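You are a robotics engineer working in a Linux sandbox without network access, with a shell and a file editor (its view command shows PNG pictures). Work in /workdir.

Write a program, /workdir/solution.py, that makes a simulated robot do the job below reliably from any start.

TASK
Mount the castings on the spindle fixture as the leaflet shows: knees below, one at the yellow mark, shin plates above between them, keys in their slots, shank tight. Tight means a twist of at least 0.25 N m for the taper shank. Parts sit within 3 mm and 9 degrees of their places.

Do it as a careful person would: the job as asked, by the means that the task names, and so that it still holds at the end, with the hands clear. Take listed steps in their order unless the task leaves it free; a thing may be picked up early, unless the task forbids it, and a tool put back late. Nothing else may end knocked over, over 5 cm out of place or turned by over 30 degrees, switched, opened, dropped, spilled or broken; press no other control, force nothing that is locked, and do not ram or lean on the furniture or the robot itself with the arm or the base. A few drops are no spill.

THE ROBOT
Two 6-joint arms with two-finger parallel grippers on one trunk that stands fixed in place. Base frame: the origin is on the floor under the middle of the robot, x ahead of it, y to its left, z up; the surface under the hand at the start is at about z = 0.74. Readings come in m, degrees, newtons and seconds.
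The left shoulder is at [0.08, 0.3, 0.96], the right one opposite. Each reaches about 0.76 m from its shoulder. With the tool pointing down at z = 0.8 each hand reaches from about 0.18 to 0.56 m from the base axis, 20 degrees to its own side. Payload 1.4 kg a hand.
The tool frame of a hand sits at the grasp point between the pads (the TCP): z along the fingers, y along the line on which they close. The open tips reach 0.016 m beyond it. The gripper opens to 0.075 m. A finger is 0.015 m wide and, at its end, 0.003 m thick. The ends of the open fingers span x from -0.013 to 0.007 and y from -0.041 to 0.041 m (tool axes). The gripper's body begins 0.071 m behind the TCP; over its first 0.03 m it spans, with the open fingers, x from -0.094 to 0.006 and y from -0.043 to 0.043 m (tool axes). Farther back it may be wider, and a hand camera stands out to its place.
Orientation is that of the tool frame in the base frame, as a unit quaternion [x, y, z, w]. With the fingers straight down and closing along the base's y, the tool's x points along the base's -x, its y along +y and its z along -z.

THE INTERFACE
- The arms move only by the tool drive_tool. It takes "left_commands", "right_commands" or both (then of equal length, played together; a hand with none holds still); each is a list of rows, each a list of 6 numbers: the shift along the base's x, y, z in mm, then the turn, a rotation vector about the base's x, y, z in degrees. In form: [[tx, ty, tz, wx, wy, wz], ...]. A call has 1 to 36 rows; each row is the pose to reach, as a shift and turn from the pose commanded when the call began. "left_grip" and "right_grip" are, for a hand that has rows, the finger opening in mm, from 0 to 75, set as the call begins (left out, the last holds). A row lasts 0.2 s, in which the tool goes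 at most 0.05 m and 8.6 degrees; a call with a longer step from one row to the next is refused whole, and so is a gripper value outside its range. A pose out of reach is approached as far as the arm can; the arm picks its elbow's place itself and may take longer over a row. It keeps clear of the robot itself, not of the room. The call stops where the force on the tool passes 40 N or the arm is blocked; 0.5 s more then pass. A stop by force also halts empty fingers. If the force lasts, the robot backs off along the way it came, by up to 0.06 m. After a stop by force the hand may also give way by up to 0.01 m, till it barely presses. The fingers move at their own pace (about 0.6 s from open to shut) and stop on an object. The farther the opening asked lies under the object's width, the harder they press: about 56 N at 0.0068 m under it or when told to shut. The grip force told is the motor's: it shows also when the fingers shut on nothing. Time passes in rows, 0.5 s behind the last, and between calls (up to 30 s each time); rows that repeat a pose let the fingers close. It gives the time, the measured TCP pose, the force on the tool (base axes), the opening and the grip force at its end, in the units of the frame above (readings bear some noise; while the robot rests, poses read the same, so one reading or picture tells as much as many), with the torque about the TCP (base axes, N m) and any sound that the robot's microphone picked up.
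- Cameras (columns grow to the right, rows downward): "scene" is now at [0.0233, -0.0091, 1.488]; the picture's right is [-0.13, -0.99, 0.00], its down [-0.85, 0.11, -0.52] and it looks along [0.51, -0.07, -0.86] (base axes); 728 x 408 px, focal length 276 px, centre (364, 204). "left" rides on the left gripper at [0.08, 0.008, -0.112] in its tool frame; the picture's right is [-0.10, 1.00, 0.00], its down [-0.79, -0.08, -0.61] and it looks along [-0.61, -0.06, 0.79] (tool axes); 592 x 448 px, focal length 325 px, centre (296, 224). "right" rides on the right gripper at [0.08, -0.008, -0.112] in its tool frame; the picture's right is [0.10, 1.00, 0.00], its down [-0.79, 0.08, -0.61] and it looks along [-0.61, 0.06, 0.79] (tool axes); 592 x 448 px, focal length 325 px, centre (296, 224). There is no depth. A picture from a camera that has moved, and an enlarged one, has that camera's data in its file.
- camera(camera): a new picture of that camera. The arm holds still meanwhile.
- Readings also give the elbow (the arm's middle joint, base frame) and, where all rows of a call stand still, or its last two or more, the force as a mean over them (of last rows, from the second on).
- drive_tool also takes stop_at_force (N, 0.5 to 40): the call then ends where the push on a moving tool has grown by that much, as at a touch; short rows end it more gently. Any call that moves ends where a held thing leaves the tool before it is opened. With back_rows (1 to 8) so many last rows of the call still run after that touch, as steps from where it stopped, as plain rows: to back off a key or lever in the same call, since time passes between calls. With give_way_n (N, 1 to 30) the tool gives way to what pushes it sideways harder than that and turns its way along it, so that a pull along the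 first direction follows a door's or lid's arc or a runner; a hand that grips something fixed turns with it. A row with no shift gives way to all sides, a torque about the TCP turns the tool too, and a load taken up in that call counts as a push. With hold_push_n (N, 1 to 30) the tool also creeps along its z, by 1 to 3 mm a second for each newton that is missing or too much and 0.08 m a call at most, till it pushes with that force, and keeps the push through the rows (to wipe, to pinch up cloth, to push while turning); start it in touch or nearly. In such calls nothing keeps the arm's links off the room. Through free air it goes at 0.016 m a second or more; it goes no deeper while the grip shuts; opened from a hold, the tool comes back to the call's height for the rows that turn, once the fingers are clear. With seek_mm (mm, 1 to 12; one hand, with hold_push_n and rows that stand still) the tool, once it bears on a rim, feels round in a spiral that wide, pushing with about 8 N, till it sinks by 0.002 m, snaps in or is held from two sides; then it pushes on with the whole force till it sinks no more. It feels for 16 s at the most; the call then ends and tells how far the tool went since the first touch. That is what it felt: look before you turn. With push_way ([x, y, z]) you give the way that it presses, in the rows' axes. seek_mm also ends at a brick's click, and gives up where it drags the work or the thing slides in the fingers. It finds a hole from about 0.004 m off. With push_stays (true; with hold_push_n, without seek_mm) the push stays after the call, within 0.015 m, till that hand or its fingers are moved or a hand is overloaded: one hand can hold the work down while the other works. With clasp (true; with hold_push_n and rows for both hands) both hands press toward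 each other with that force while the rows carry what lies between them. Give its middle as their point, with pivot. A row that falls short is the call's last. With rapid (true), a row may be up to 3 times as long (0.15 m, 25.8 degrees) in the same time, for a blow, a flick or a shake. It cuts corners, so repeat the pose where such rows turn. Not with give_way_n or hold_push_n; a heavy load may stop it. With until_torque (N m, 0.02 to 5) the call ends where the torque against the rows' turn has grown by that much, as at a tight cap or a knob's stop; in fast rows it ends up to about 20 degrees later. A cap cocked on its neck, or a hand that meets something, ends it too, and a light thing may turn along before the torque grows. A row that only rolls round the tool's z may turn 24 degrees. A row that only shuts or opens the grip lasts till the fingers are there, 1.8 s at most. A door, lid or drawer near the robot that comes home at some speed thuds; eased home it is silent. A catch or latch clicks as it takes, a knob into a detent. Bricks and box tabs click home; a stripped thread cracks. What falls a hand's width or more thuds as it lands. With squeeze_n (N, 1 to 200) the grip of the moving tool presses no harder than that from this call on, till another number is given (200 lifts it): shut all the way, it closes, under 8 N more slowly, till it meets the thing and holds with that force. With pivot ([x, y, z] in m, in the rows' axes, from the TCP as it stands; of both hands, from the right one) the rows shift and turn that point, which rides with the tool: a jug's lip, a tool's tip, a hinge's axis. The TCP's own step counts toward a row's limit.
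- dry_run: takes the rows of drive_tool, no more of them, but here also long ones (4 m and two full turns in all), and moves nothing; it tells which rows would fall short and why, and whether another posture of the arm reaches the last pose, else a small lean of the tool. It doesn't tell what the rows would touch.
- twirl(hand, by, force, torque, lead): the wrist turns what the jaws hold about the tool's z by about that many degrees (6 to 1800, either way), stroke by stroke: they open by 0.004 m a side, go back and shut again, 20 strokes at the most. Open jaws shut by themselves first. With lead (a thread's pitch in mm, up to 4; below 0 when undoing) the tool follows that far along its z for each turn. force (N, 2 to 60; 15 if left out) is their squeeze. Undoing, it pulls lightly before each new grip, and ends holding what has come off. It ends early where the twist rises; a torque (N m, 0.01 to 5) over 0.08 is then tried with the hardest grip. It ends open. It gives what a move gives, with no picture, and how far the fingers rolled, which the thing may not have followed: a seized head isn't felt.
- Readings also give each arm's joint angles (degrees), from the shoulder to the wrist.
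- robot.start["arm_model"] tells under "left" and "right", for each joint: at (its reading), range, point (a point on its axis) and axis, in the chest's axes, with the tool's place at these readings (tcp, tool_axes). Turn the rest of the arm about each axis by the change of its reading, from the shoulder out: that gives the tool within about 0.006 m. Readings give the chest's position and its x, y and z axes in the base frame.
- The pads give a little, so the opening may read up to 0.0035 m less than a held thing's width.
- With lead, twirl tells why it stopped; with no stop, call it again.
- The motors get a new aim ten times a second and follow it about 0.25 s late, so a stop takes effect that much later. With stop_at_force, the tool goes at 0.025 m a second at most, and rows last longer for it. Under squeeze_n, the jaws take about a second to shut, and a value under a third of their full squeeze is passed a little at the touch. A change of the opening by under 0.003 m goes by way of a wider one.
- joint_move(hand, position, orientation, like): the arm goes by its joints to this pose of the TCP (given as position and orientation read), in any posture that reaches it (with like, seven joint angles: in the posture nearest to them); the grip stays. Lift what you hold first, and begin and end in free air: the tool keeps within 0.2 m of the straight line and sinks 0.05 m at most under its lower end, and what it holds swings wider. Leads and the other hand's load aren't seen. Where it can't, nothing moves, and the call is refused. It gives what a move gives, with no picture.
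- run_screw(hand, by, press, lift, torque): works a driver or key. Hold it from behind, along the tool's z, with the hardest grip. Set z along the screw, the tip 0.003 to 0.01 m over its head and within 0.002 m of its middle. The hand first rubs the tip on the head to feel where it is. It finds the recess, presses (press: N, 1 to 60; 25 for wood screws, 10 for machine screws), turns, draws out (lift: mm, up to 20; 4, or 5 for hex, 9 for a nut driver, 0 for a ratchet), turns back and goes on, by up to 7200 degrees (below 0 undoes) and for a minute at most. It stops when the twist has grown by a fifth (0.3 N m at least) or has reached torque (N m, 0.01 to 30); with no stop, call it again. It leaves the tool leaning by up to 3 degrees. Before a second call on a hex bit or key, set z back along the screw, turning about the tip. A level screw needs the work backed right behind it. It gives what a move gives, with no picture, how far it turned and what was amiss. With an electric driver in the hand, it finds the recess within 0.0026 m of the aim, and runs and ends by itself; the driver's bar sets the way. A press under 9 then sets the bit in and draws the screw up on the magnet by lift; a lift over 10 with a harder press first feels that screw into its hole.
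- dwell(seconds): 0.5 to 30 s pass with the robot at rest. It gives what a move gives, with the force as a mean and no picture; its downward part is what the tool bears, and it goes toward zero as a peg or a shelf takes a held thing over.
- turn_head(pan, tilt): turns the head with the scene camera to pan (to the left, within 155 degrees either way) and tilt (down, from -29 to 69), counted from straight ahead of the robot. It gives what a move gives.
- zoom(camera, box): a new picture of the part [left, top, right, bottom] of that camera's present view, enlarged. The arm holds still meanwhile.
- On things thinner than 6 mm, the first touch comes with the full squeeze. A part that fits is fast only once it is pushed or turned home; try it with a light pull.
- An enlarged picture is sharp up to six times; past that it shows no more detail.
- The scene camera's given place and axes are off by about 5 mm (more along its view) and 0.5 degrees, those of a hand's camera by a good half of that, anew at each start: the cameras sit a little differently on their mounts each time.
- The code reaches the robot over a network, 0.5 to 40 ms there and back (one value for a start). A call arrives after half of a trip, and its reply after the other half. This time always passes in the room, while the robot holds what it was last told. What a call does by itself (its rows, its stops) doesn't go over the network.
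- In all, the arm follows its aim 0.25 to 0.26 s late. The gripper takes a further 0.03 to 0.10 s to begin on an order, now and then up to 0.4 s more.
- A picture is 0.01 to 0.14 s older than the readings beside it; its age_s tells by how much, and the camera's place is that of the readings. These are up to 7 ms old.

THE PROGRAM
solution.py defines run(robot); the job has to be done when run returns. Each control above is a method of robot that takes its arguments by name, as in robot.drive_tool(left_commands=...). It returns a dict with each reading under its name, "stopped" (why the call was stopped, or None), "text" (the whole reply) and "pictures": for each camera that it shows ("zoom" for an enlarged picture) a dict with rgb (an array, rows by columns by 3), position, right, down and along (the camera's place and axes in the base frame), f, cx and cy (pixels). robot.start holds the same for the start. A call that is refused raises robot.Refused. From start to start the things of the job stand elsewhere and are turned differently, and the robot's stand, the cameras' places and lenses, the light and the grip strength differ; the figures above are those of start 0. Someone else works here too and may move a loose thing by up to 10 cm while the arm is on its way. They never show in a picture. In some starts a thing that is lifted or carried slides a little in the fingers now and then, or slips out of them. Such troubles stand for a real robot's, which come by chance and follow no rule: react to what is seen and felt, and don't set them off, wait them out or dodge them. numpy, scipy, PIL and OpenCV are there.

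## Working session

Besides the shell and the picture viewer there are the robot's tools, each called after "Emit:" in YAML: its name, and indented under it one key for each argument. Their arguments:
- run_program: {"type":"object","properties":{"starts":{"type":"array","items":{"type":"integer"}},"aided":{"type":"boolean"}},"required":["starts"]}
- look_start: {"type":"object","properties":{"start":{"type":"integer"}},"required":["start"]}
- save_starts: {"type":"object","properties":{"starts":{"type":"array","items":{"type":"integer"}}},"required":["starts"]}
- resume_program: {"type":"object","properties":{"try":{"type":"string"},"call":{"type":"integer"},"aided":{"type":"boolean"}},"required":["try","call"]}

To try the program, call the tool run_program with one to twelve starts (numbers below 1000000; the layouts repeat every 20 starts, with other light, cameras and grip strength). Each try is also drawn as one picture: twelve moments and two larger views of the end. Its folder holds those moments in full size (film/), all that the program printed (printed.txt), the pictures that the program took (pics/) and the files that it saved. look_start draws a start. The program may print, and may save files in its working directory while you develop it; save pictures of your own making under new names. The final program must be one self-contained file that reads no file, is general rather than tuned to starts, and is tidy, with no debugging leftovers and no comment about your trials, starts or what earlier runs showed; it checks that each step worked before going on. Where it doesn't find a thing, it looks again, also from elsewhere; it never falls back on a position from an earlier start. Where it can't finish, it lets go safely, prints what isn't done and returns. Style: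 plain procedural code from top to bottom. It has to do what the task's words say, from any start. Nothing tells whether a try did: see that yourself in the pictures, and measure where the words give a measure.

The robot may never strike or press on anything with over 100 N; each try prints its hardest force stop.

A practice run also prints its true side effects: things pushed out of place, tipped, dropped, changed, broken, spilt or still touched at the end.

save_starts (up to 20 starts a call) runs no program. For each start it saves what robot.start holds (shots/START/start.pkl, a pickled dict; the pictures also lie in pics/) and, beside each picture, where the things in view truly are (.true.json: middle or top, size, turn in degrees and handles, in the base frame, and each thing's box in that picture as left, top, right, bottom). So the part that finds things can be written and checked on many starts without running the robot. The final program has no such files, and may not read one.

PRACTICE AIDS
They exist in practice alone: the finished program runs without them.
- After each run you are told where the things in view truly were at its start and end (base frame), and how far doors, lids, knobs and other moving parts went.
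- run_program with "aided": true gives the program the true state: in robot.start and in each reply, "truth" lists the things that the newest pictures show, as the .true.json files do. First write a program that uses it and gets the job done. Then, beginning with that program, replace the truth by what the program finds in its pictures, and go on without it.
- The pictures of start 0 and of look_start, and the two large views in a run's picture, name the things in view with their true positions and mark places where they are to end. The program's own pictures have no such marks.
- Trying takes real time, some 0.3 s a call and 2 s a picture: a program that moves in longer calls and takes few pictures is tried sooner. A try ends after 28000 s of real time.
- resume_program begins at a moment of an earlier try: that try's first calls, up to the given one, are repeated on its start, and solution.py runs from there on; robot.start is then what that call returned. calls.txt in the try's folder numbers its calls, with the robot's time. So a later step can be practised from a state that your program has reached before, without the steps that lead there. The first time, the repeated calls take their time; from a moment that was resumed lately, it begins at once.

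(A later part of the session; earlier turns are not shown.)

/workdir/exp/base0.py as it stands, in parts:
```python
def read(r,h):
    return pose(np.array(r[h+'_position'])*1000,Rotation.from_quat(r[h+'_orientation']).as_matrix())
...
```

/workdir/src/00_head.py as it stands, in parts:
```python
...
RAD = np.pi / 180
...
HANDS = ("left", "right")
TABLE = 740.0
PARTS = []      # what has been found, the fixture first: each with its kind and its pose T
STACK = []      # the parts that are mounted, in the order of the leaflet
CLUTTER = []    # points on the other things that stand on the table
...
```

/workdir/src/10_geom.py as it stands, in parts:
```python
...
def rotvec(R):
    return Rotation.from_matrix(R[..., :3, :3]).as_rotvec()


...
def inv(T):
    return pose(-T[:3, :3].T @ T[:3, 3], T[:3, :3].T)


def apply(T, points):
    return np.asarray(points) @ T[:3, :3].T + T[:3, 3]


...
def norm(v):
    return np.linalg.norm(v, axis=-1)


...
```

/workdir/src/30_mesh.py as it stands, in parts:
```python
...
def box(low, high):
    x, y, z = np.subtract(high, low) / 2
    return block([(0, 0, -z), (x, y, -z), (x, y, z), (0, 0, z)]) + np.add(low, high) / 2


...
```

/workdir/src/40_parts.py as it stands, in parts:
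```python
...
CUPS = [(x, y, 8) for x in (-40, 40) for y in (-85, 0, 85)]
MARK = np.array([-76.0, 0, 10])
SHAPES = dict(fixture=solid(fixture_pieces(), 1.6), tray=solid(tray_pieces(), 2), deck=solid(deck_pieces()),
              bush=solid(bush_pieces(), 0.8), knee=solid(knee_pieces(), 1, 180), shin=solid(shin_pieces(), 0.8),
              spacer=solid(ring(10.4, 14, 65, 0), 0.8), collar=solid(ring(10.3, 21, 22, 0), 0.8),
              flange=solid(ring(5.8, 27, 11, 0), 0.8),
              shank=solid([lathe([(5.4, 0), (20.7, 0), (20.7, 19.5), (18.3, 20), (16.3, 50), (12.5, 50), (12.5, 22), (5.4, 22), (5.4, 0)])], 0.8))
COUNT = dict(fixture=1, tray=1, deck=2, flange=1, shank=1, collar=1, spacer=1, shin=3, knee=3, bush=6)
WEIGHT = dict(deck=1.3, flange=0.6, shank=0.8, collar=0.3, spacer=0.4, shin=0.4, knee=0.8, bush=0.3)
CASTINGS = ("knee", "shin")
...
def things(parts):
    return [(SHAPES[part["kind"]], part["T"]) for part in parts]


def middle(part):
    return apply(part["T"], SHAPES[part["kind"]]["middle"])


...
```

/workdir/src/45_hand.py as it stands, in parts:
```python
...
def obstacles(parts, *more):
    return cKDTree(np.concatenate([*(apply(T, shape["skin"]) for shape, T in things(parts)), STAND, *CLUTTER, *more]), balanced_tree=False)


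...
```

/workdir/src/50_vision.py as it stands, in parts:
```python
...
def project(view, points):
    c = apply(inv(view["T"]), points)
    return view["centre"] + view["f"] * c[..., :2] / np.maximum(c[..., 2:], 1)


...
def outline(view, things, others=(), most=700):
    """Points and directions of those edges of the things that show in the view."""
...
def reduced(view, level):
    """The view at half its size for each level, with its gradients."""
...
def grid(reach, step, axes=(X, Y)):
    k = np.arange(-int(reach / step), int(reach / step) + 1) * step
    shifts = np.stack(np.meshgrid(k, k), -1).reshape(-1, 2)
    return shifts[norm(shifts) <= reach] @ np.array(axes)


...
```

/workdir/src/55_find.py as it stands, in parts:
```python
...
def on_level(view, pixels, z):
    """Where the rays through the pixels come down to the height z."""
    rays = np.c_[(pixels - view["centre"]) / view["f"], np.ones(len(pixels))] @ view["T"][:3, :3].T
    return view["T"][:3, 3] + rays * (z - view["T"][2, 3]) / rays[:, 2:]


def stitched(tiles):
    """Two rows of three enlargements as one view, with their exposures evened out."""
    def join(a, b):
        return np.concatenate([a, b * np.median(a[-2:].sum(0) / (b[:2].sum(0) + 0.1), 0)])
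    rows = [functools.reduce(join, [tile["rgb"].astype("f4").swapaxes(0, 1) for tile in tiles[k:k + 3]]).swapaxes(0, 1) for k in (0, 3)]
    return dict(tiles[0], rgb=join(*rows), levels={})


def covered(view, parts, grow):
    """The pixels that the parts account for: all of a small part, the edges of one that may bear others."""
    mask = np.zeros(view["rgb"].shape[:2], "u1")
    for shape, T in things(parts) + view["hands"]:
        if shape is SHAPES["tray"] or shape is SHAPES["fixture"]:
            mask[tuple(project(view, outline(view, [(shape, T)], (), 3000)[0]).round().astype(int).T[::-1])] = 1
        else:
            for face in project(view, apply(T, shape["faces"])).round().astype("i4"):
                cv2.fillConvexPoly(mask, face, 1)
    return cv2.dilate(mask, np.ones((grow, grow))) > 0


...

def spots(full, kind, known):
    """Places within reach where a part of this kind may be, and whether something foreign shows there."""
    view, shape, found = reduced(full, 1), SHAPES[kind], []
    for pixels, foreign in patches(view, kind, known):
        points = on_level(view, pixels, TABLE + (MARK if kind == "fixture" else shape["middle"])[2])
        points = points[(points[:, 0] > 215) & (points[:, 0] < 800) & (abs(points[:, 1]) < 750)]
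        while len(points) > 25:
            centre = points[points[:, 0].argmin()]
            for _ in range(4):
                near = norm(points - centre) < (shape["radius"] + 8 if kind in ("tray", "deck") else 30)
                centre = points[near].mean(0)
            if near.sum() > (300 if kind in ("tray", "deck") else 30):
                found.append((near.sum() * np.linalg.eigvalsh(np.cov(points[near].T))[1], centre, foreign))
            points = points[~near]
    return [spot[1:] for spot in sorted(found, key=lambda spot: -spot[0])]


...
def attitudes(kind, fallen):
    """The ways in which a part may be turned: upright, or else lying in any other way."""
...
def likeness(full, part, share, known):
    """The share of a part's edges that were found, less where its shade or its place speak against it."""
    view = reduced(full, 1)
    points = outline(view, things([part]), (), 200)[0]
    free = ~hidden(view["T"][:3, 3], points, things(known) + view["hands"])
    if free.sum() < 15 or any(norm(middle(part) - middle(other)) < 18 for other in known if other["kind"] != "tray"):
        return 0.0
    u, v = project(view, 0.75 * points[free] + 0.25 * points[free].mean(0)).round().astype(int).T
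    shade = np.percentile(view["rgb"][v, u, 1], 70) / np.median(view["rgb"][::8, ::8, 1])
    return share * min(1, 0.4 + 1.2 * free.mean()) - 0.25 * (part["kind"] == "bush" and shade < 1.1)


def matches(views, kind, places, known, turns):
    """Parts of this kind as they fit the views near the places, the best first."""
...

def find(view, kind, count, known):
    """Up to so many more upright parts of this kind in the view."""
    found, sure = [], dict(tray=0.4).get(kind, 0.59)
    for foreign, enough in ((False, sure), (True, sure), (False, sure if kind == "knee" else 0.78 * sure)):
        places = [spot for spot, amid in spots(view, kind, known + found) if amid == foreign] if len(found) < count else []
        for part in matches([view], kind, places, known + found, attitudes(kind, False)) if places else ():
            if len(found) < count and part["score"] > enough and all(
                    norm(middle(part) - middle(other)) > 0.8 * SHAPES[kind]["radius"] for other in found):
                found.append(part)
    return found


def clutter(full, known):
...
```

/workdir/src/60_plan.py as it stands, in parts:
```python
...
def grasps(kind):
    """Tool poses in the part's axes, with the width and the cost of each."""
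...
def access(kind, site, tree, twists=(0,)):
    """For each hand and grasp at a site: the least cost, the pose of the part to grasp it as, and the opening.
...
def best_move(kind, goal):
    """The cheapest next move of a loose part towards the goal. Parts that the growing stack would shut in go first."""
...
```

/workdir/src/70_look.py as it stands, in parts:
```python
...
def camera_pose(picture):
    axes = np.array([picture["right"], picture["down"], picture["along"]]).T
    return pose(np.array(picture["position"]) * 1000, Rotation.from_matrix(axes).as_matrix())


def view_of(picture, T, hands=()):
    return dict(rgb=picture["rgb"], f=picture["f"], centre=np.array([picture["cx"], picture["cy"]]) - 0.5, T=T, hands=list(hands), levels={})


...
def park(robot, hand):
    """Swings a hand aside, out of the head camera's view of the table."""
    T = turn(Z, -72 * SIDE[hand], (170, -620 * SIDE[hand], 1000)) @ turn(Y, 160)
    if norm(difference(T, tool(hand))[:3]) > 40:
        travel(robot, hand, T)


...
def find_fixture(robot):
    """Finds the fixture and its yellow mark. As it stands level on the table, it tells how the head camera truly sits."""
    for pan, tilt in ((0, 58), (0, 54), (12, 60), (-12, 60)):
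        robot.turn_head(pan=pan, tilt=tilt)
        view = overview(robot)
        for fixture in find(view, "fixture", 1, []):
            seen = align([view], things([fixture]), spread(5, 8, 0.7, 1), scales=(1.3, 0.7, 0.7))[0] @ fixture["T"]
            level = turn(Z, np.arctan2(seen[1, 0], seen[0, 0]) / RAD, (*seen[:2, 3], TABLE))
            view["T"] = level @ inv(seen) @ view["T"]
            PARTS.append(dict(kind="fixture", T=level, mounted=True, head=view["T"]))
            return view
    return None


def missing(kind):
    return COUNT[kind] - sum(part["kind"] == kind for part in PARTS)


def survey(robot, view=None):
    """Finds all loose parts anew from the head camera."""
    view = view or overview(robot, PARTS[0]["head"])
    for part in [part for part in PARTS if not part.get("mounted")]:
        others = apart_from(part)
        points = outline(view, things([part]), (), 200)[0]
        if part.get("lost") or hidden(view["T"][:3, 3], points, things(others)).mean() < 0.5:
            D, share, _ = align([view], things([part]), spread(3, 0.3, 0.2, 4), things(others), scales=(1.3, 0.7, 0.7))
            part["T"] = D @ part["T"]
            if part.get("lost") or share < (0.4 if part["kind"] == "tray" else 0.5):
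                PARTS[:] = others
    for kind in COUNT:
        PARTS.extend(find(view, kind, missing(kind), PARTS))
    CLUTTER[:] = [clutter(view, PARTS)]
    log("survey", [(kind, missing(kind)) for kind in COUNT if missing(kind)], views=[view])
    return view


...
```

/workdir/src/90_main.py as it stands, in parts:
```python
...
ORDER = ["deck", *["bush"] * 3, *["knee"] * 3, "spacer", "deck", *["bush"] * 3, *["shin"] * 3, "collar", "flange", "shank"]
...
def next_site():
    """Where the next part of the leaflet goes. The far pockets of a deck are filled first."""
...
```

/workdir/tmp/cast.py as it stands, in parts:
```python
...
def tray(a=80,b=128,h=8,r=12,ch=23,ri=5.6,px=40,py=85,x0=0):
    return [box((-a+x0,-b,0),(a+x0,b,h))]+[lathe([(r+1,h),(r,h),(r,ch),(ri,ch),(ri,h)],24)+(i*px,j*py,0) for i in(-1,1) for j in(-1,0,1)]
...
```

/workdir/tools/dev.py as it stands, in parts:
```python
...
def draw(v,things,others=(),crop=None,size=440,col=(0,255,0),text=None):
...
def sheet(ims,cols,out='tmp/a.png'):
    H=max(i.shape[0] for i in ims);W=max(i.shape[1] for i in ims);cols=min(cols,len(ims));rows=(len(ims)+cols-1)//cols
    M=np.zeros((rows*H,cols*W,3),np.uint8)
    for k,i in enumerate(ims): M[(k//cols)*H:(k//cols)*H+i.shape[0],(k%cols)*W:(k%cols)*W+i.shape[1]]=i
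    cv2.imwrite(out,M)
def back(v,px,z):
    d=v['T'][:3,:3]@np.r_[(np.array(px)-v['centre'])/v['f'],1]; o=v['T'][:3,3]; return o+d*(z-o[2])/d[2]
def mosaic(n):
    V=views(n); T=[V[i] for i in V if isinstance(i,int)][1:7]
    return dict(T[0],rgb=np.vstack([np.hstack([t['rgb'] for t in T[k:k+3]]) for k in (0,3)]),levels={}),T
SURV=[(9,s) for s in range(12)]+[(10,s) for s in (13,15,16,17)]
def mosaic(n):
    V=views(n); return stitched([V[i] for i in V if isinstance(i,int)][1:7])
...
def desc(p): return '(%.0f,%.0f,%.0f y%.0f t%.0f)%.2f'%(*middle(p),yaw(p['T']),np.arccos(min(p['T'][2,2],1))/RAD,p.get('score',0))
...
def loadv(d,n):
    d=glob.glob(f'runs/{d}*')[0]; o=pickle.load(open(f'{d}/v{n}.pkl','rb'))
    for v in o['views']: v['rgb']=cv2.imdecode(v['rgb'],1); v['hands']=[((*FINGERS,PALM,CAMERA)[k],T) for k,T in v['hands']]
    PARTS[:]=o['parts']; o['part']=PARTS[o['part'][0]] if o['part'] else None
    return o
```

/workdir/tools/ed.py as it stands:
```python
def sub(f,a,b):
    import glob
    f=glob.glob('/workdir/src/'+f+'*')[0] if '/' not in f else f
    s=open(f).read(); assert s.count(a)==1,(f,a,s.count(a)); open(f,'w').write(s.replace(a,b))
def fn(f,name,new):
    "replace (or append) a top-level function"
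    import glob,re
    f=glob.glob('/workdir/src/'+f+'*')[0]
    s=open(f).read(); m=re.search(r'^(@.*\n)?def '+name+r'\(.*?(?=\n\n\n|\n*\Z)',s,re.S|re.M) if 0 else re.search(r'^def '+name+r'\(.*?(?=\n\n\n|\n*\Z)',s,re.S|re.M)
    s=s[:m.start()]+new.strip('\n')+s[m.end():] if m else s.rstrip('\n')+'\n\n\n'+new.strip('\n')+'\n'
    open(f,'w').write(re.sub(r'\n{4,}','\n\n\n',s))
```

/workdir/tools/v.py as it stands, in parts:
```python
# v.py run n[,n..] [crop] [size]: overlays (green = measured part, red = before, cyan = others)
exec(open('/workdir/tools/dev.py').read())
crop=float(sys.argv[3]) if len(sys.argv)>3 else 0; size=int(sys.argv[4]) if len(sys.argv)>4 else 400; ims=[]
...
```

```bash
cd /workdir; cat > tmp/t2.py <<'EOF'
exec(open('/workdir/tools/dev.py').read())
ims=[]
for s in (26,16):
    o=loadv('022_start%d'%s,1); v=o['views'][0]; im=v['rgb'][:,:,::-1].copy(); print(im.shape)
    for k,(sp,f) in enumerate(spots(v,'knee',PARTS)):
        cv2.putText(im,str(k),tuple(project(v,sp).astype(int)),0,0.9,(0,0,255) if f else (0,255,0),2)
    ims.append(cv2.resize(im,None,fx=.6,fy=.6,interpolation=cv2.INTER_AREA))
sheet(ims,1)
EOF
timeout 100 python tmp/t2.py
```

```text
(816, 2184, 3)
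(816, 2184, 3)
```

View /workdir/tmp/a.png

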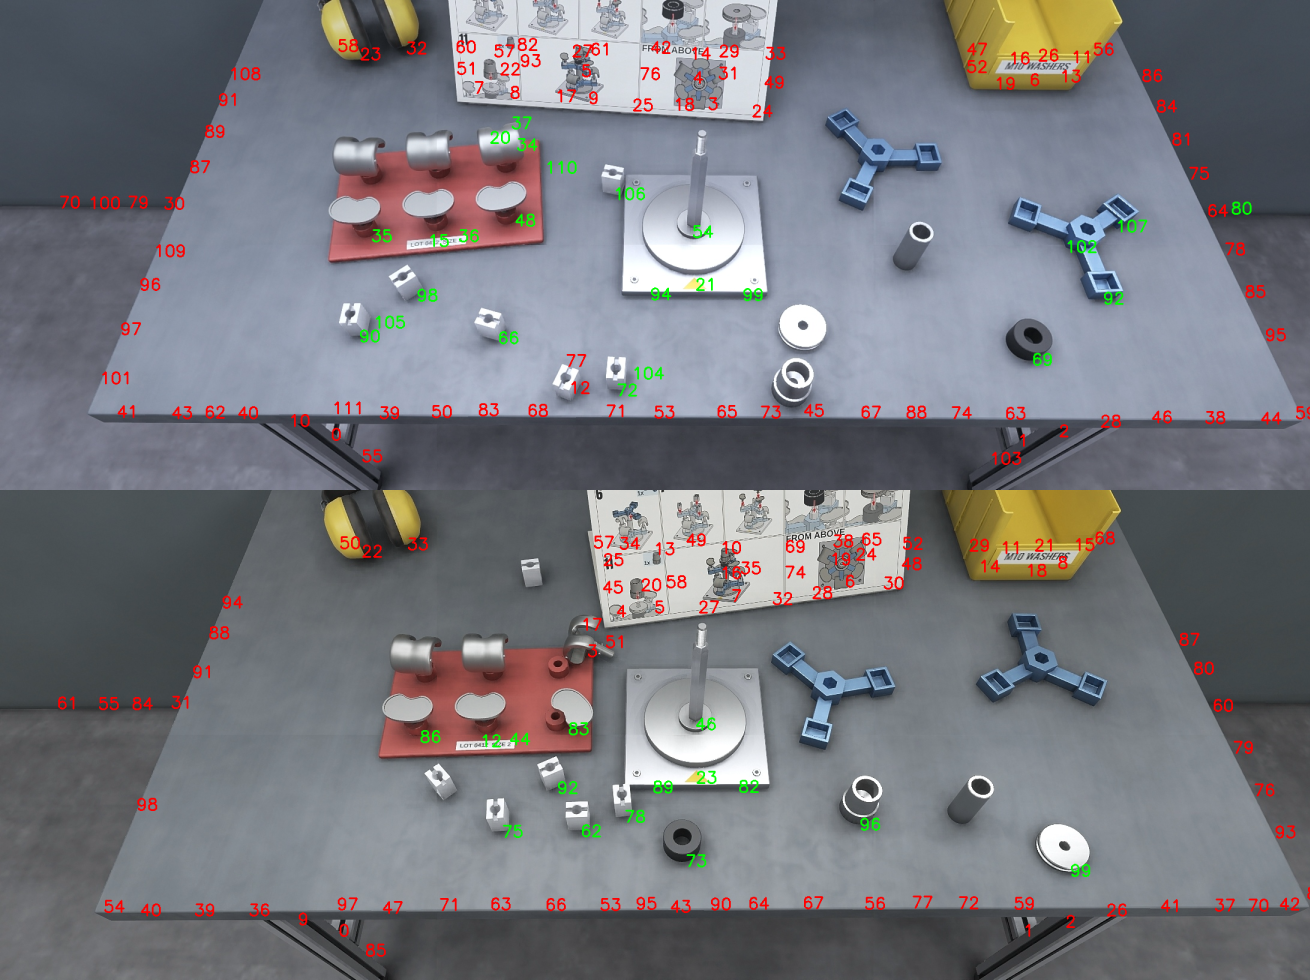

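```bash
cd /workdir && cat > tmp/t.py <<'EOF'
exec(open('/workdir/tools/ed.py').read())
fn('55','patches','''
def morphed(mask, operation, size):
    return cv2.morphologyEx(mask.astype("u1"), operation, np.ones((size, size))) > 0


def colours(view):
    """Where the view is yellow, red and blue, and where it has edges."""
    red, green, blue = cv2.split(view["rgb"] / np.median(view["rgb"][::8, ::8], (0, 1)))
    return np.minimum(red, green) > 1.15 * blue, red > 1.25 * green, blue > 1.12 * red, norm(view["slope"]) > 6


def regions(view):
    """The table top in an overview, and the bulky foreign things that reach into it from the back."""
    edges = morphed(norm(view["slope"]) > 2.5, cv2.MORPH_CLOSE, 7)
    labels = cv2.connectedComponents((~edges).astype("u1"), connectivity=4)[1]
    u, v = project(view, grid(150, 10) + (450, 0, TABLE)).astype(int).T
    bare = labels == np.bincount(labels[v, u])[1:].argmax() + 1
    table = cv2.fillConvexPoly(np.zeros(bare.shape, "u1"), cv2.convexHull(np.argwhere(bare)[:, ::-1]), 1)
    labels = cv2.connectedComponents(morphed(~bare & (table > 0), cv2.MORPH_OPEN, 45).astype("u1"))[1]
    return morphed(table, cv2.MORPH_ERODE, 5), np.isin(labels, labels[0][labels[0] > 0])
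''')
EOF
cp src/55_find.py tmp/55_old.py; python tmp/t.py; cat > tmp/t2.py <<'EOF'
exec(open('/workdir/tools/dev.py').read())
ims=[]
for n in [(9,1),(9,2),(9,3),(9,8),(9,9),(9,11),(10,13),(10,15),(10,16),26,7,0]:
    if isinstance(n,int): v=loadv('022_start%d'%n,1)['views'][0]
    else: v=mosaic(n); v['T'],known=pickle.load(open(f'tmp/lay{n[1]}.pkl','rb'))
    r=reduced(v,1); t,b=regions(r); im=cv2.pyrDown(v['rgb'].clip(0,255).astype('u1'))[:,:,::-1].copy()
    im[~t]//=3; im[b,2]=255
    ims.append(cv2.resize(im,None,fx=.4,fy=.4,interpolation=cv2.INTER_AREA))
sheet(ims,3)
EOF
timeout 100 python tmp/t2.py
```

```text
(no output)
```

View /workdir/tmp/a.png

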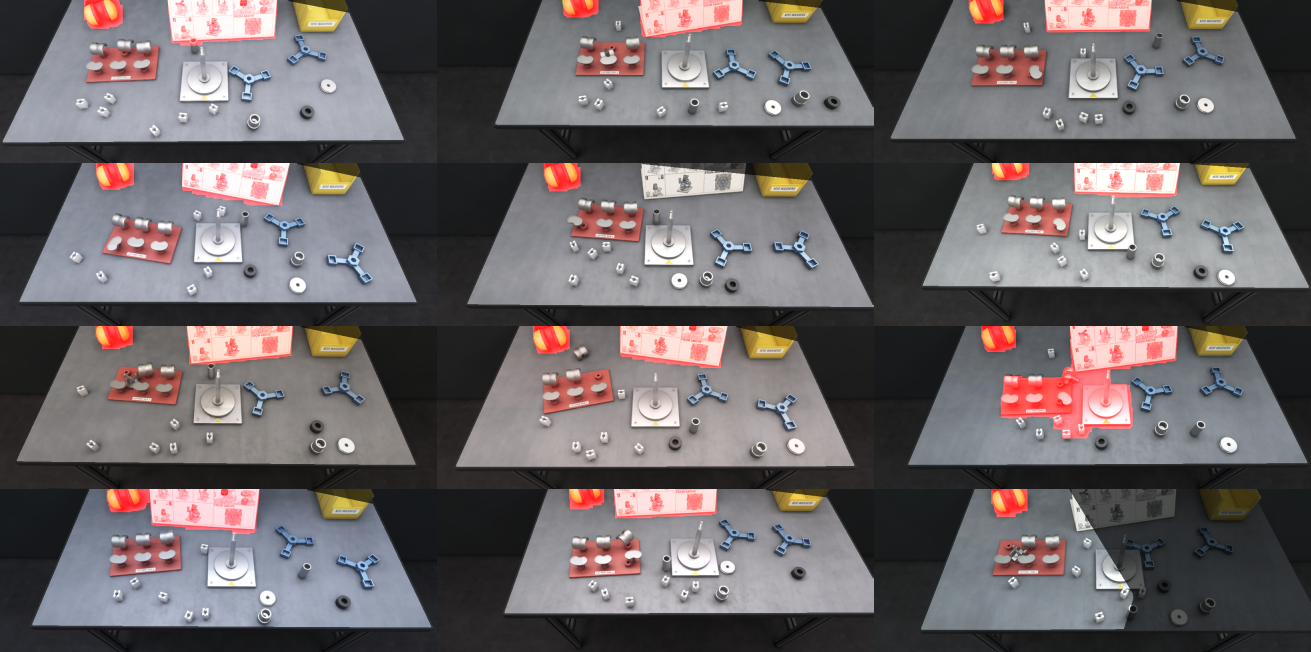

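```bash
cd /workdir && cat > tmp/t.py <<'EOF'
exec(open('/workdir/tools/ed.py').read())
fn('55','regions','''
def regions(view):
    """The table top in an overview, and the bulky white or yellow things that stand at its back."""
    labels = cv2.connectedComponents((~morphed(norm(view["slope"]) > 2.5, cv2.MORPH_CLOSE, 7)).astype("u1"), connectivity=4)[1]
    central = labels[tuple(project(view, grid(100, 4) * (1, 4, 0) + (460, 0, TABLE)).astype(int).T[::-1])]
    bare = np.isin(labels, central[central > 0])
    table = cv2.fillConvexPoly(np.zeros(bare.shape, "u1"), cv2.convexHull(np.argwhere(bare)[:, ::-1]), 1)
    white = morphed(view["rgb"][..., 1] > 1.13 * np.median(view["rgb"][bare, 1]), cv2.MORPH_CLOSE, 5).astype("u1")
    white[0] = 1
    cv2.drawContours(white, cv2.findContours(white, cv2.RETR_EXTERNAL, cv2.CHAIN_APPROX_SIMPLE)[0], -1, 1, -1)
    yellow = morphed(morphed(colours(view)[0], cv2.MORPH_OPEN, 3), cv2.MORPH_CLOSE, 51)
    labels = cv2.connectedComponents(morphed(white | yellow, cv2.MORPH_OPEN, 31).astype("u1"))[1]
    return morphed(table, cv2.MORPH_ERODE, 5), morphed(np.isin(labels, labels[:40][labels[:40] > 0]), cv2.MORPH_DILATE, 9)
''')
EOF
python tmp/t.py; timeout 100 python tmp/t2.py
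```

```text
(no output)
```

View /workdir/tmp/a.png

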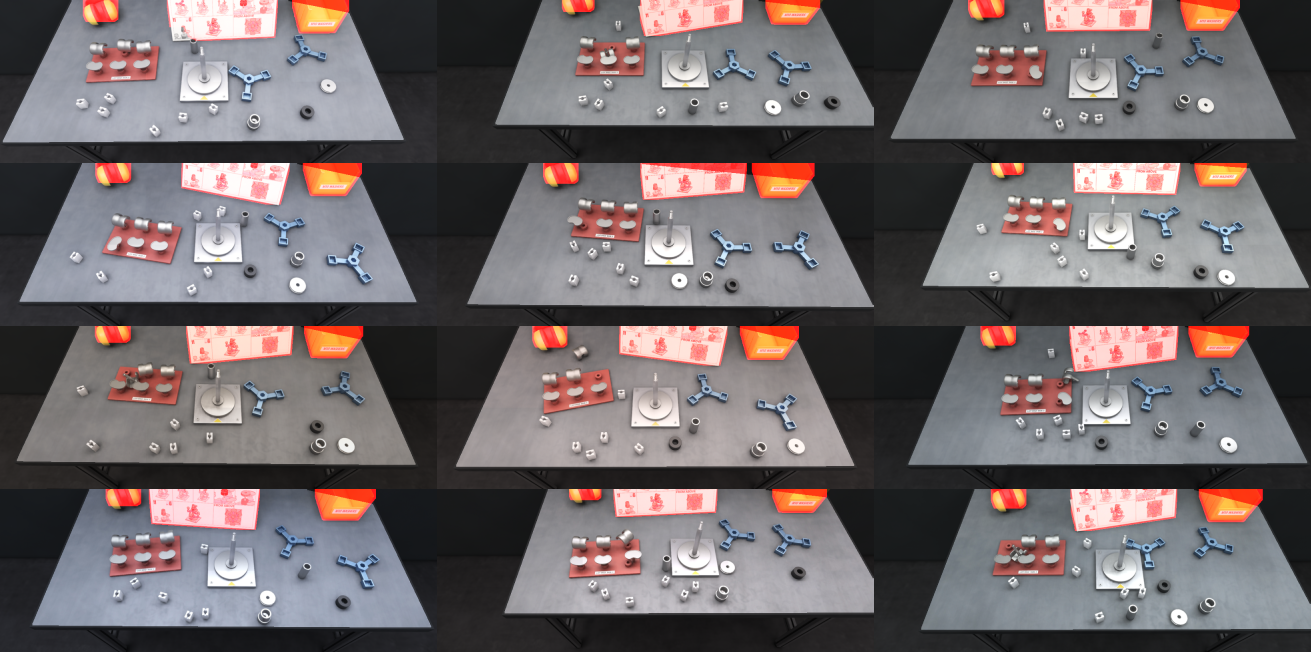

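```bash
cd /workdir && cat > tmp/t.py <<'EOF'
exec(open('/workdir/tools/ed.py').read())
fn('55','regions','''
def hull(mask):
    return cv2.fillConvexPoly(np.zeros(mask.shape, "u1"), cv2.convexHull(np.argwhere(mask)[:, ::-1]), 1) > 0


def regions(view):
    """The table top in an overview, and the bulky white or yellow things that stand at its back."""
    labels = cv2.connectedComponents((~morphed(norm(view["slope"]) > 2.5, cv2.MORPH_CLOSE, 7)).astype("u1"), connectivity=4)[1]
    central = labels[tuple(project(view, grid(100, 4) * (1, 4, 0) + (460, 0, TABLE)).astype(int).T[::-1])]
    bare = np.isin(labels, central[central > 0])
    white = morphed(view["rgb"][..., 1] > 1.13 * np.median(view["rgb"][bare, 1]), cv2.MORPH_CLOSE, 7).astype("u1")
    white[0] = 1
    cv2.drawContours(white, cv2.findContours(white, cv2.RETR_EXTERNAL, cv2.CHAIN_APPROX_SIMPLE)[0], -1, 1, -1)
    yellow = morphed(morphed(colours(view)[0], cv2.MORPH_OPEN, 3), cv2.MORPH_CLOSE, 51)
    foreign = np.zeros(bare.shape, bool)
    for mask, size in ((white, 31), (yellow, 5)):
        labels = cv2.connectedComponents(morphed(mask, cv2.MORPH_OPEN, size).astype("u1"))[1]
        for k in set(labels[:40].ravel()) - {0}:
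            foreign |= hull(labels == k)
    return dict(table=morphed(hull(bare), cv2.MORPH_ERODE, 5), foreign=morphed(foreign, cv2.MORPH_DILATE, 11))


def patches(full, kind, known):
    """Patches of the kind's colour, or else of edges, that neither the known parts nor the foreign things account for."""
    view = reduced(full, 1)
    mask = colours(view)[dict(fixture=0, tray=1, deck=2).get(kind, 3)] & full["table"] & ~full["foreign"] & ~covered(view, known, 5)
    mask = morphed(mask, cv2.MORPH_CLOSE, 9)
    count, labels = cv2.connectedComponents(mask.astype("u1"))
    labels *= morphed(mask, cv2.MORPH_OPEN, 3)
    return [np.argwhere(labels == k)[:, ::-1] for k in np.flatnonzero(np.bincount(labels.ravel()) > 25)[1:]]
''')
sub('55','count, labels = cv2.connectedComponents(mask.astype("u1"))','labels = cv2.connectedComponents(mask.astype("u1"))[1]')
fn('55','spots','''
def spots(full, kind, known):
    """Places where a part of this kind may be, those with the broadest patches first."""
    shape, found = SHAPES[kind], []
    for pixels in patches(full, kind, known):
        points = on_level(reduced(full, 1), pixels, TABLE + (MARK if kind == "fixture" else shape["middle"])[2])
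        while len(points) > 25:
            centre = points[points[:, 0].argmin()]
            for _ in range(4):
                near = norm(points - centre) < (shape["radius"] + 8 if kind in ("tray", "deck") else 30)
                centre = points[near].mean(0)
            if near.sum() > (300 if kind in ("tray", "deck") else 30):
                found.append((near.sum() * np.linalg.eigvalsh(np.cov(points[near].T))[1], centre))
            points = points[~near]
    return [centre for _, centre in sorted(found, key=lambda spot: -spot[0])]
''')
fn('55','find','''
def find(view, kind, count, known):
    """Up to so many more upright parts of this kind in the overview."""
    found = []
    for _ in range(2):
        places = spots(view, kind, known + found)[:30] if len(found) < count else []
        for part in matches([view], kind, places, known + found, attitudes(kind, False)) if places else ():
            if len(found) < count and part["score"] > dict(fixture=0.45, tray=0.32, deck=0.5).get(kind, 0.59) and all(
                    norm(middle(part) - middle(other)) > 0.8 * SHAPES[kind]["radius"] for other in found):
                found.append(part)
    return found
''')
fn('55','clutter','''
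def clutter(full):
    """Points on the near sides of the foreign things."""
    columns = np.flatnonzero(full["foreign"].any(0))[::3]
    rows = len(full["foreign"]) - full["foreign"][::-1, columns].argmax(0) - 5
    feet = on_level(reduced(full, 1), np.c_[columns, rows], TABLE)
    return np.concatenate([feet + (0.15 * z, 0, z) for z in range(0, 200, 6)])
''')
sub('55','''            mask[tuple(project(view, outline(view, [(shape, T)], (), 3000)[0]).round().astype(int).T[::-1])] = 1
        else:
            for face in project(view, apply(T, shape["faces"])).round().astype("i4"):
                cv2.fillConvexPoly(mask, face, 1)
''','''            mask[tuple(project(view, outline(view, [(shape, T)], (), 3000)[0]).round().astype(int).T[::-1])] = 1
        for face in project(view, apply(T, shape.get("labels", shape["faces"]))).round().astype("i4"):
            cv2.fillConvexPoly(mask, face, 1)
''')
sub('55','if shape is SHAPES["tray"] or shape is SHAPES["fixture"]:','if "labels" in shape:')
sub('55','the edges of one that may bear others','the edges and labels of one that may bear others')
sub('40','COUNT = dict(','''SHAPES["fixture"]["labels"] = box((-85, -12, 9), (-64, 12, 10))
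SHAPES["tray"]["labels"] = np.r_[box((-80, -40, 7), (-63, 40, 8)), box((63, -40, 7), (80, 40, 8))]
COUNT = dict(''')
fn('70','overview','''
def overview(robot):
    """An enlarged view of the whole table from the head, with the hands aside."""
    for hand in HANDS:
        park(robot, hand)
    picture = robot.start["pictures"]["scene"]
    frame = np.array(picture["rgb"].shape[1::-1])
    size = frame * picture["f"] / 1200
    corners = [frame / 2 + size * (i, j) for j in (-1, 0) for i in (-1.5, -0.5, 0.5)]
    tiles = [robot.zoom(camera="scene", box=np.r_[corner, corner + size].tolist())["pictures"]["zoom"] for corner in corners]
    view = stitched([view_of(tile, camera_pose(tile)) for tile in tiles])
    return view | (PARTS[0]["head"] if PARTS else regions(reduced(view, 1)))
''')
sub('70','head=view["T"]))','head={key: view[key] for key in ("T", "table", "foreign")}))\n            CLUTTER.append(clutter(view))')
sub('70','overview(robot, PARTS[0]["head"])','overview(robot)')
sub('70','    CLUTTER[:] = [clutter(view, PARTS)]\n','')
EOF
python tmp/t.py; cat > tmp/surv.py <<'EOF'
exec(open('/workdir/tools/dev.py').read())
from multiprocessing import Pool
def f(n):
    t=time.time()
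    if isinstance(n,str): v=loadv(n,1)['views'][0]
    else: v=mosaic(n); v['T'],known=pickle.load(open(f'tmp/lay{n[1]}.pkl','rb'))[:2]
    v.update(regions(reduced(v,1))); PARTS[:]=[]
    for kind in COUNT: PARTS.extend(find(v,kind,missing(kind),PARTS))
    out=str(n)+' %.0fs '%(time.time()-t)+' '.join('%s%.2f'%(k[:3],min([p['score'] for p in PARTS if p['kind']==k]+[1])) for k in COUNT).replace('0.','.')
    for k in COUNT:
        if missing(k): out+=' MISS %s%d '%(k,missing(k))+str([tuple(s[:2].astype(int).tolist()) for s in spots(v,k,PARTS)[:3]])
    pickle.dump((v['T'],PARTS,clutter(v)),open('tmp/lay%d.pkl'%(int(n.split('start')[1])%20 if isinstance(n,str) else n[1]),'wb'))
    return out
for o in Pool(2).imap(f,sys.argv[1:] or SURV+['022_start26','021_start24']): print(o)
EOF
timeout 500 python tmp/surv.py
```

```text
(9, 0) 9s fix.73 tra.56 dec.75 fla.87 sha.90 col.90 spa.89 shi.66 kne.61 bus.65 MISS knee1 [(541, 281), (398, -35), (472, -89)]
(9, 1) 7s fix.71 tra.53 dec.75 fla.82 sha.87 col.90 spa.80 shi.68 kne.61 bus.66
(9, 2) 9s fix.73 tra.56 dec.77 fla.84 sha.91 col.90 spa.90 shi.63 kne.65 bus.65 MISS knee1 [(608, 195), (526, -107), (800, 338)]
(9, 3) 8s fix.74 tra.49 dec.75 fla.84 sha.89 col.90 spa.80 shi.65 kne.65 bus.74 MISS knee1 [(610, 222), (596, 248), (478, -3)]
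(9, 4) 7s fix.74 tra.50 dec.77 fla.85 sha.88 col.90 spa.85 shi.68 kne.63 bus.71
(9, 5) 9s fix.73 tra.52 dec.77 fla.85 sha.88 col.87 spa.90 shi.65 kne.60 bus.63 MISS knee1 [(435, 14), (462, -9), (430, -94)]
(9, 6) 8s fix.72 tra.52 dec.78 fla.86 sha.87 col.90 spa.89 shi.68 kne.59 bus.65
(9, 7) 9s fix.73 tra.53 dec.78 fla.82 sha.87 col.90 spa.89 shi.67 kne.67 bus.59
(9, 8) 9s fix.70 tra.51 dec.76 fla.90 sha.87 col.89 spa.78 shi.66 kne.64 bus.69 MISS bush1 [(644, -19), (450, 357), (770, 451)]
(9, 9) 9s fix.76 tra.56 dec.80 fla.88 sha.89 col.91 spa.85 shi.70 kne.62 bus.69
(9, 10) 10s fix.71 tra.53 dec.78 fla.82 sha.86 col.89 spa.90 shi.64 kne.64 bus.66 MISS knee2 [(623, 79), (649, 154), (478, -97)]
(9, 11) 9s fix.74 tra.51 dec.78 fla.85 sha.89 col.91 spa.84 shi.69 kne.64 bus.69
(10, 13) 9s fix.74 tra.52 dec.78 fla.81 sha.88 col.89 spa.83 shi.63 kne.59 bus.69 MISS knee1 [(607, 325), (408, -3), (561, 332)]
(10, 15) 9s fix.75 tra.59 dec.80 fla.86 sha.89 col.90 spa.91 shi.75 kne.63 bus.67 MISS knee1 [(727, 305), (764, 300), (768, 330)]
(10, 16) 10s fix.74 tra.53 dec.80 fla.85 sha.88 col.89 spa.91 shi.67 kne.64 bus.69 MISS knee1 [(595, 84), (638, 94), (483, -48)]
(10, 17) 10s fix.76 tra.49 dec.79 fla.86 sha.90 col.91 spa.90 shi.73 kne.64 bus.71 MISS bush1 [(563, -29), (442, -92), (461, 261)]
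022_start26 12s fix.73 tra.51 dec.78 fla.87 sha.86 col.89 spa.89 shi.69 kne.65 bus.60 MISS knee1 [(298, 90), (366, 179), (625, 213)] MISS bush2 [(304, 92), (373, 183), (637, 217)]
021_start24 9s fix.71 tra.55 dec.77 fla.84 sha.90 col.91 spa.85 shi.71 kne.68 bus.72
```

```bash
cd /workdir && cat > tmp/t.py <<'EOF'
exec(open('/workdir/tools/ed.py').read())
sub('55','''    for _ in range(2):
        places''','''    for enough in dict(tray=(0.4, 0.3), knee=(0.6, 0.6)).get(kind, (0.6, 0.48)):
        places''')
sub('55','dict(fixture=0.45, tray=0.32, deck=0.5).get(kind, 0.59)','enough')
EOF
python tmp/t.py; cat > tmp/t2.py <<'EOF'
exec(open('/workdir/tools/dev.py').read())
ims=[]
for n in [(9,5),(9,10),26]:
    if isinstance(n,int): v=loadv('022_start%d'%n,1)['views'][0]; known=PARTS
    else: v=mosaic(n); v['T'],known,_=pickle.load(open(f'tmp/lay{n[1]}.pkl','rb'))
    v.update(regions(reduced(v,1))); v['rgb']=v['rgb'].clip(0,255).astype('u1')
    im=draw(v,things(known))
    for px in patches(v,'knee',known): im[px[:,1]*2,px[:,0]*2]=(0,0,255)
    im[np.kron(v['foreign'],np.ones((2,2)))>0,0]=255
    c=project(v,known[1]['T'][:3,3]).astype(int); ims.append(im[max(c[1]-260,0):c[1]+120,c[0]-210:c[0]+220])
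sheet(ims,3)
EOF
timeout 100 python tmp/t2.py
```

```text
(no output)
```

View /workdir/tmp/a.png

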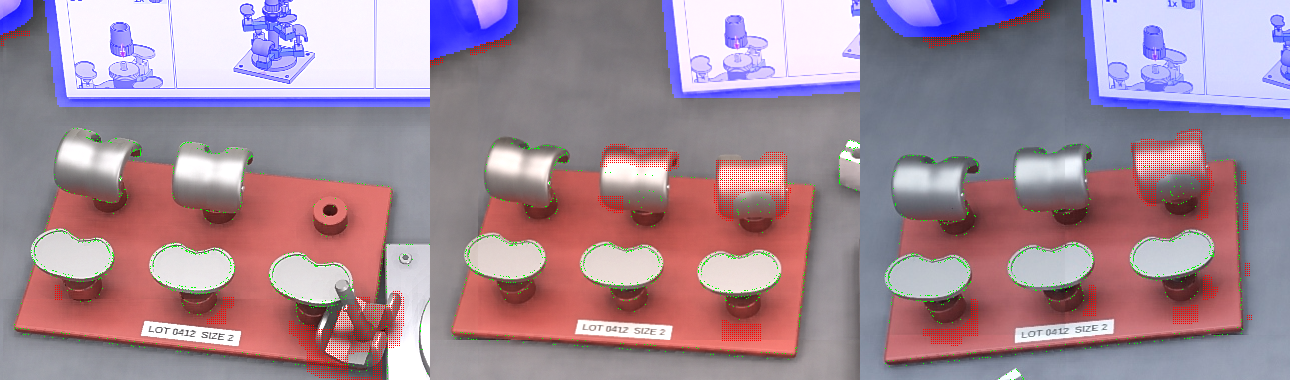

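```bash
cd /workdir && cat > tmp/t.py <<'EOF'
exec(open('/workdir/tools/ed.py').read())
sub('55','''    return share * min(1, 0.4 + 1.2 * free.mean()) - 0.25 * (part["kind"] == "bush" and shade < 1.1)''',
'''    in_cup = part["kind"] in CASTINGS and part["T"][2, 2] > 0.99 and any(
        norm(apply(tray["T"], CUPS) - part["T"][:3, 3]).min() < 4 for tray in known if tray["kind"] == "tray")
    return share * min(1, 0.4 + 1.2 * free.mean()) + 0.12 * in_cup - 0.25 * (part["kind"] == "bush" and shade < 1.1)''')
sub('55',"less where its shade or its place speak against it","more or less as its shade and its place speak for it")
EOF
python tmp/t.py; cat > tmp/fallen.py <<'EOF'
exec(open('/workdir/tools/dev.py').read())
from multiprocessing import Pool
def f(a):
    d,n,spot=a; V=loadv(d,n)['views']; t=time.time(); spot=np.r_[spot,773.]
    U=matches(V,'knee',[spot],PARTS,attitudes('knee',False)); M=matches(V,'knee',[spot],PARTS,attitudes('knee',True))
    M2=[p for p in M if norm(rotvec(p['T']@inv(M[0]['T'])))>.5]
    out=d+' %.0fs up'%(time.time()-t)+desc(U[0])+' fallen'+desc(M[0])+' x%d '%(len(M)-len(M2))+desc(M2[0])
    pickle.dump(M[0],open('tmp/knee%s.pkl'%d.split('start')[1],'wb'))
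    return out,[draw(v,things(M[:1]),things(PARTS),crop=1.7,size=280) for v in V]
R=Pool(2).map(f,[('022_start0',3,(541,281)),('022_start13',2,(607,325)),('022_start15',2,(727,305)),('022_start2/',3,(608,195))])
for o,i in R: print(o)
sheet([i[k] for k in range(3) for o,i in R],4)
EOF
sed -i "s|d=glob.glob(f'runs/{d}\*')\[0\]; o=|d=sorted(glob.glob('runs/'+d.rstrip('/')+'*'))[0]; o=|" tools/dev.py; sed -i "s|022_start2/|022_start2|" tmp/fallen.py; timeout 500 python tmp/fallen.py
```

```text
022_start0 21s up(530,258,792 y-88 t15)0.26 fallen(549,275,781 y-123 t162)0.62 x13 (549,275,782 y56 t161)0.51
022_start13 21s up(581,335,771 y-96 t32)0.20 fallen(595,332,780 y-78 t149)0.58 x12 (595,332,780 y101 t149)0.48
022_start15 21s up(757,304,771 y27 t25)0.21 fallen(769,326,759 y-136 t61)0.47 x2 (766,327,759 y44 t65)0.40
022_start2 21s up(578,216,773 y-3 t13)0.22 fallen(604,187,771 y21 t77)0.62 x16 (604,187,771 y-160 t77)0.52
```

View /workdir/tmp/a.png

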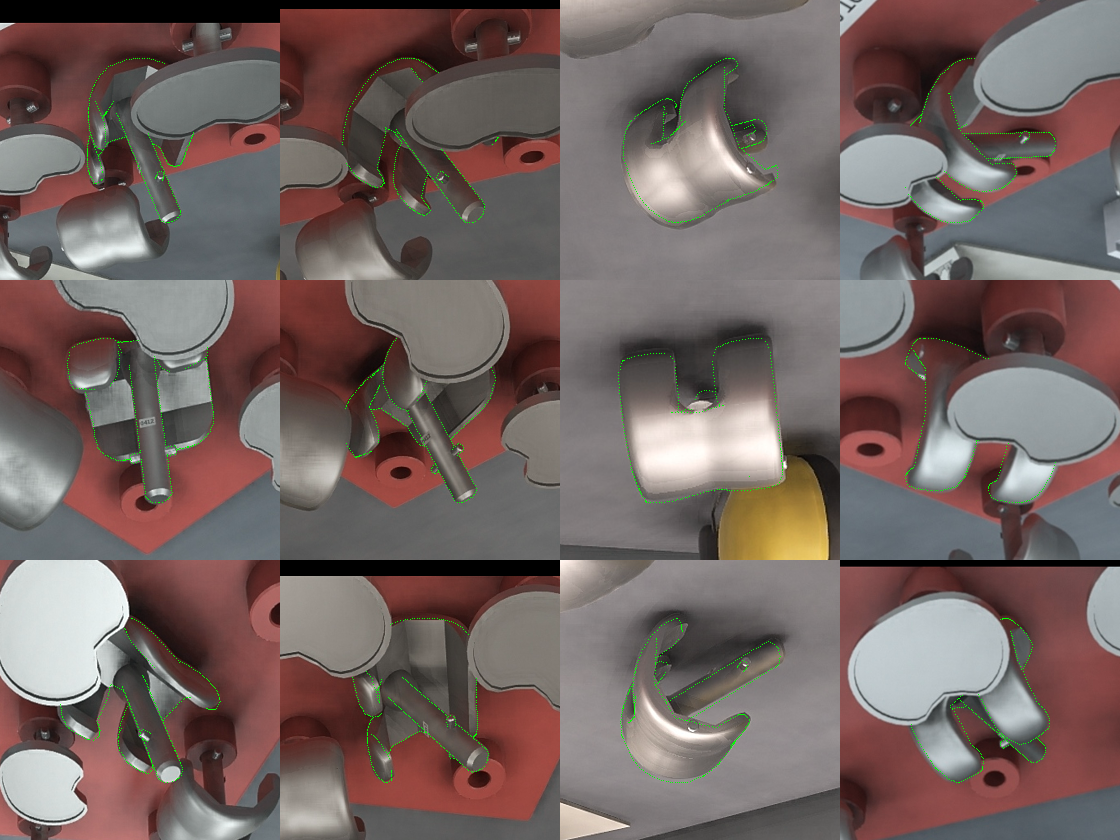

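```bash
cd /workdir; timeout 500 python tmp/surv.py | grep -o -E "^\S+ \S+ |MISS.*" | tr '\n' ' ' | sed 's/(9, [0-9]*)  (/(/g'; cat > tmp/plan.py <<'EOF'
exec(open('/workdir/tools/dev.py').read())
from multiprocessing import Pool
def f(n):
    _,P,C=pickle.load(open(f'tmp/lay{n}.pkl','rb')); PARTS[:]=P; CLUTTER[:]=[C]; STACK[:]=[]; out=n+':'; t=time.time()
    if missing('knee') and os.path.exists(f'tmp/knee{n}.pkl'): PARTS.append(pickle.load(open(f'tmp/knee{n}.pkl','rb')))
    for _ in range(40):
        if len(STACK)==len(ORDER): break
        site=next_site(); kind=ORDER[len(STACK)]; m=best_move(kind,site)
        if m is None: out+=' NONE '+kind; break
        goal=m['site'] is site
        if not goal or m['cost']>3 or m['part']['T'][2,2]<.9:
            out+=' | %d%s %s%s %.1f w%.0f tilt%.0f>%.0f %s'%(len(STACK),m['part']['kind'][:3],m['hand'][0],'>'+m['placer'][0] if 'handover' in m else '',m['cost'],m['width'],np.arccos(-(m['start']@m['G'])[2,2])/RAD,np.arccos(-(m['end']@m.get('handover',m)['G'])[2,2])/RAD,'goal' if goal else (m['site']['support'] or dict(kind='table'))['kind'])
        m['part']['T']=m['end']
        if goal: m['part']['mounted']=True; STACK.append(m['part'])
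    return out+' (%.0fs)'%(time.time()-t)
for o in Pool(2).imap(f,sys.argv[1:]): print(o)
EOF
echo; timeout 500 python tmp/plan.py 0 2 13 15 7 3 16 8
```

```text
(9, 0)  MISS knee1 [(541, 281), (398, -35), (472, -89)] (9, 2)  MISS knee1 [(608, 195), (526, -107), (800, 338)] (9, 4)  (9, 5)  MISS knee1 [(435, 14), (462, -9), (430, -94)] (9, 7)  (9, 9)  (9, 11)  (10, 13)  MISS knee1 [(607, 325), (408, -3), (561, 332)] (10, 15)  MISS knee1 [(727, 305), (764, 300), (768, 330)] (10, 16)  MISS knee1 [(595, 84), (638, 94), (483, -48)] (10, 17)  022_start26 10s  021_start24 9s  
0: | 0dec r 5.7 w18 tilt20>20 table | 4kne l 5.3 w51 tilt30>30 bush | 5kne l 4.4 w51 tilt35>35 bush | 6kne l>r 8.1 w10 tilt21>45 goal | 9bus r 3.6 w24 tilt40>40 goal | 12shi l 3.3 w37 tilt30>30 bush (43s)
2: | 4kne l 4.3 w51 tilt35>35 bush | 5kne r 5.6 w51 tilt60>60 bush NONE knee (18s)
13: | 4kne l 4.3 w51 tilt30>30 bush | 5kne l 8.3 w51 tilt30>30 bush | 5kne l 4.1 w48 tilt70>70 goal | 6kne l>r 8.2 w10 tilt22>45 goal | 12shi l 3.3 w37 tilt20>20 bush (37s)
15: | 4kne l 7.7 w51 tilt30>30 bush | 4kne r 4.7 w51 tilt30>30 bush | 5kne l 4.3 w51 tilt30>30 bush NONE knee (20s)
7: | 4kne l 6.8 w48 tilt35>35 tray | 5kne l 4.3 w51 tilt45>45 bush (27s)
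3: | 1bus l 6.5 w19 tilt35>35 table | 4kne l 7.5 w51 tilt30>30 bush | 4kne r 4.5 w51 tilt30>30 bush | 11bus l 5.3 w19 tilt50>50 goal | 12shi l 3.2 w37 tilt20>20 bush (39s)
16: | 4kne l 7.3 w51 tilt45>45 bush | 4kne r 3.9 w48 tilt40>40 goal | 5kne l 4.3 w51 tilt30>30 bush NONE knee (21s)
8: | 4kne l 5.6 w48 tilt0>0 bush | 10bus r 9.5 w19 tilt60>60 goal | 11bus l 10.3 w24 tilt35>35 goal (25s)
```

```bash
cd /workdir && cat > tmp/t2.py <<'EOF'
exec(open('/workdir/tools/dev.py').read())
G,W,_=grasps('knee')
for n in (15,2):
    _,P,C=pickle.load(open(f'tmp/lay{n}.pkl','rb')); k=pickle.load(open(f'tmp/knee{n}.pkl','rb')); print(k['T'][:3])
    P=[p for p in P if p['kind']!='knee']; S=sorted([p for p in P if p['kind']=='shin'],key=lambda p:norm(middle(p)-middle(k))); print([desc(s) for s in S],desc(P[1]))
    print('clutter',C[norm(C-middle(k)).argmin()])
    for name,cl,ps in (('all',[C],P),('noclutter',[],P),('noshin',[C],[p for p in P if p is not S[0]]),('none',[],P[:1])):
        CLUTTER[:]=cl; c,poses,op=access('knee',dict(T=k['T'],rise=45),obstacles(ps),(0,-12,12,-24,24))
        print(n,name,[(int(W[g]),round(c[0,g],1),int(np.arccos(-(poses[0,g]@G[g])[2,2])/RAD),int(np.arccos(-G[g,2,2])/RAD)) for g in np.argsort(c[0])[:6] if np.isfinite(c[0,g])])
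EOF
timeout 100 python tmp/t2.py | sed 's/np.float64//g'
```

```text
[[ -0.35   0.67  -0.66 790.35]
 [ -0.33  -0.75  -0.58 344.9 ]
 [ -0.88   0.02   0.48 743.03]]
['(538,292,771 y11 t0)0.87', '(557,208,770 y20 t0)0.88', '(519,375,771 y3 t0)0.87'] (577,301,752 y13 t0)0.59
clutter [830.67 401.84 752.  ]
15 all []
15 noclutter []
15 noshin []
15 none []
[[  0.21  -0.34  -0.92 634.32]
 [  0.08   0.94  -0.33 197.85]
 [  0.98  -0.     0.22 763.38]]
['(559,173,771 y9 t0)0.75', '(561,260,771 y-10 t0)0.85', '(560,88,772 y6 t0)0.87'] (601,173,752 y180 t0)0.56
clutter [737.93  53.09 752.  ]
2 all [(50, (0.1), 27, 49), (50, (0.5), 37, 40), (50, (1.4), 47, 30), (50, (1.4), 57, 19), (50, (2.2), 17, 59), (10, (5.7), 43, 70)]
2 noclutter [(50, (0.1), 27, 49), (50, (0.5), 37, 40), (50, (1.4), 47, 30), (50, (1.4), 57, 19), (50, (2.2), 17, 59), (10, (5.7), 43, 70)]
2 noshin [(50, (0.1), 27, 49), (50, (0.1), 37, 40), (50, (0.1), 47, 30), (50, (0.3), 57, 19), (50, (2.2), 17, 59), (10, (5.7), 43, 70)]
2 none [(50, (0.1), 27, 49), (50, (0.1), 37, 40), (50, (0.1), 47, 30), (10, (0.1), 48, 49), (50, (0.1), 57, 19), (10, (0.1), 45, 59)]
```

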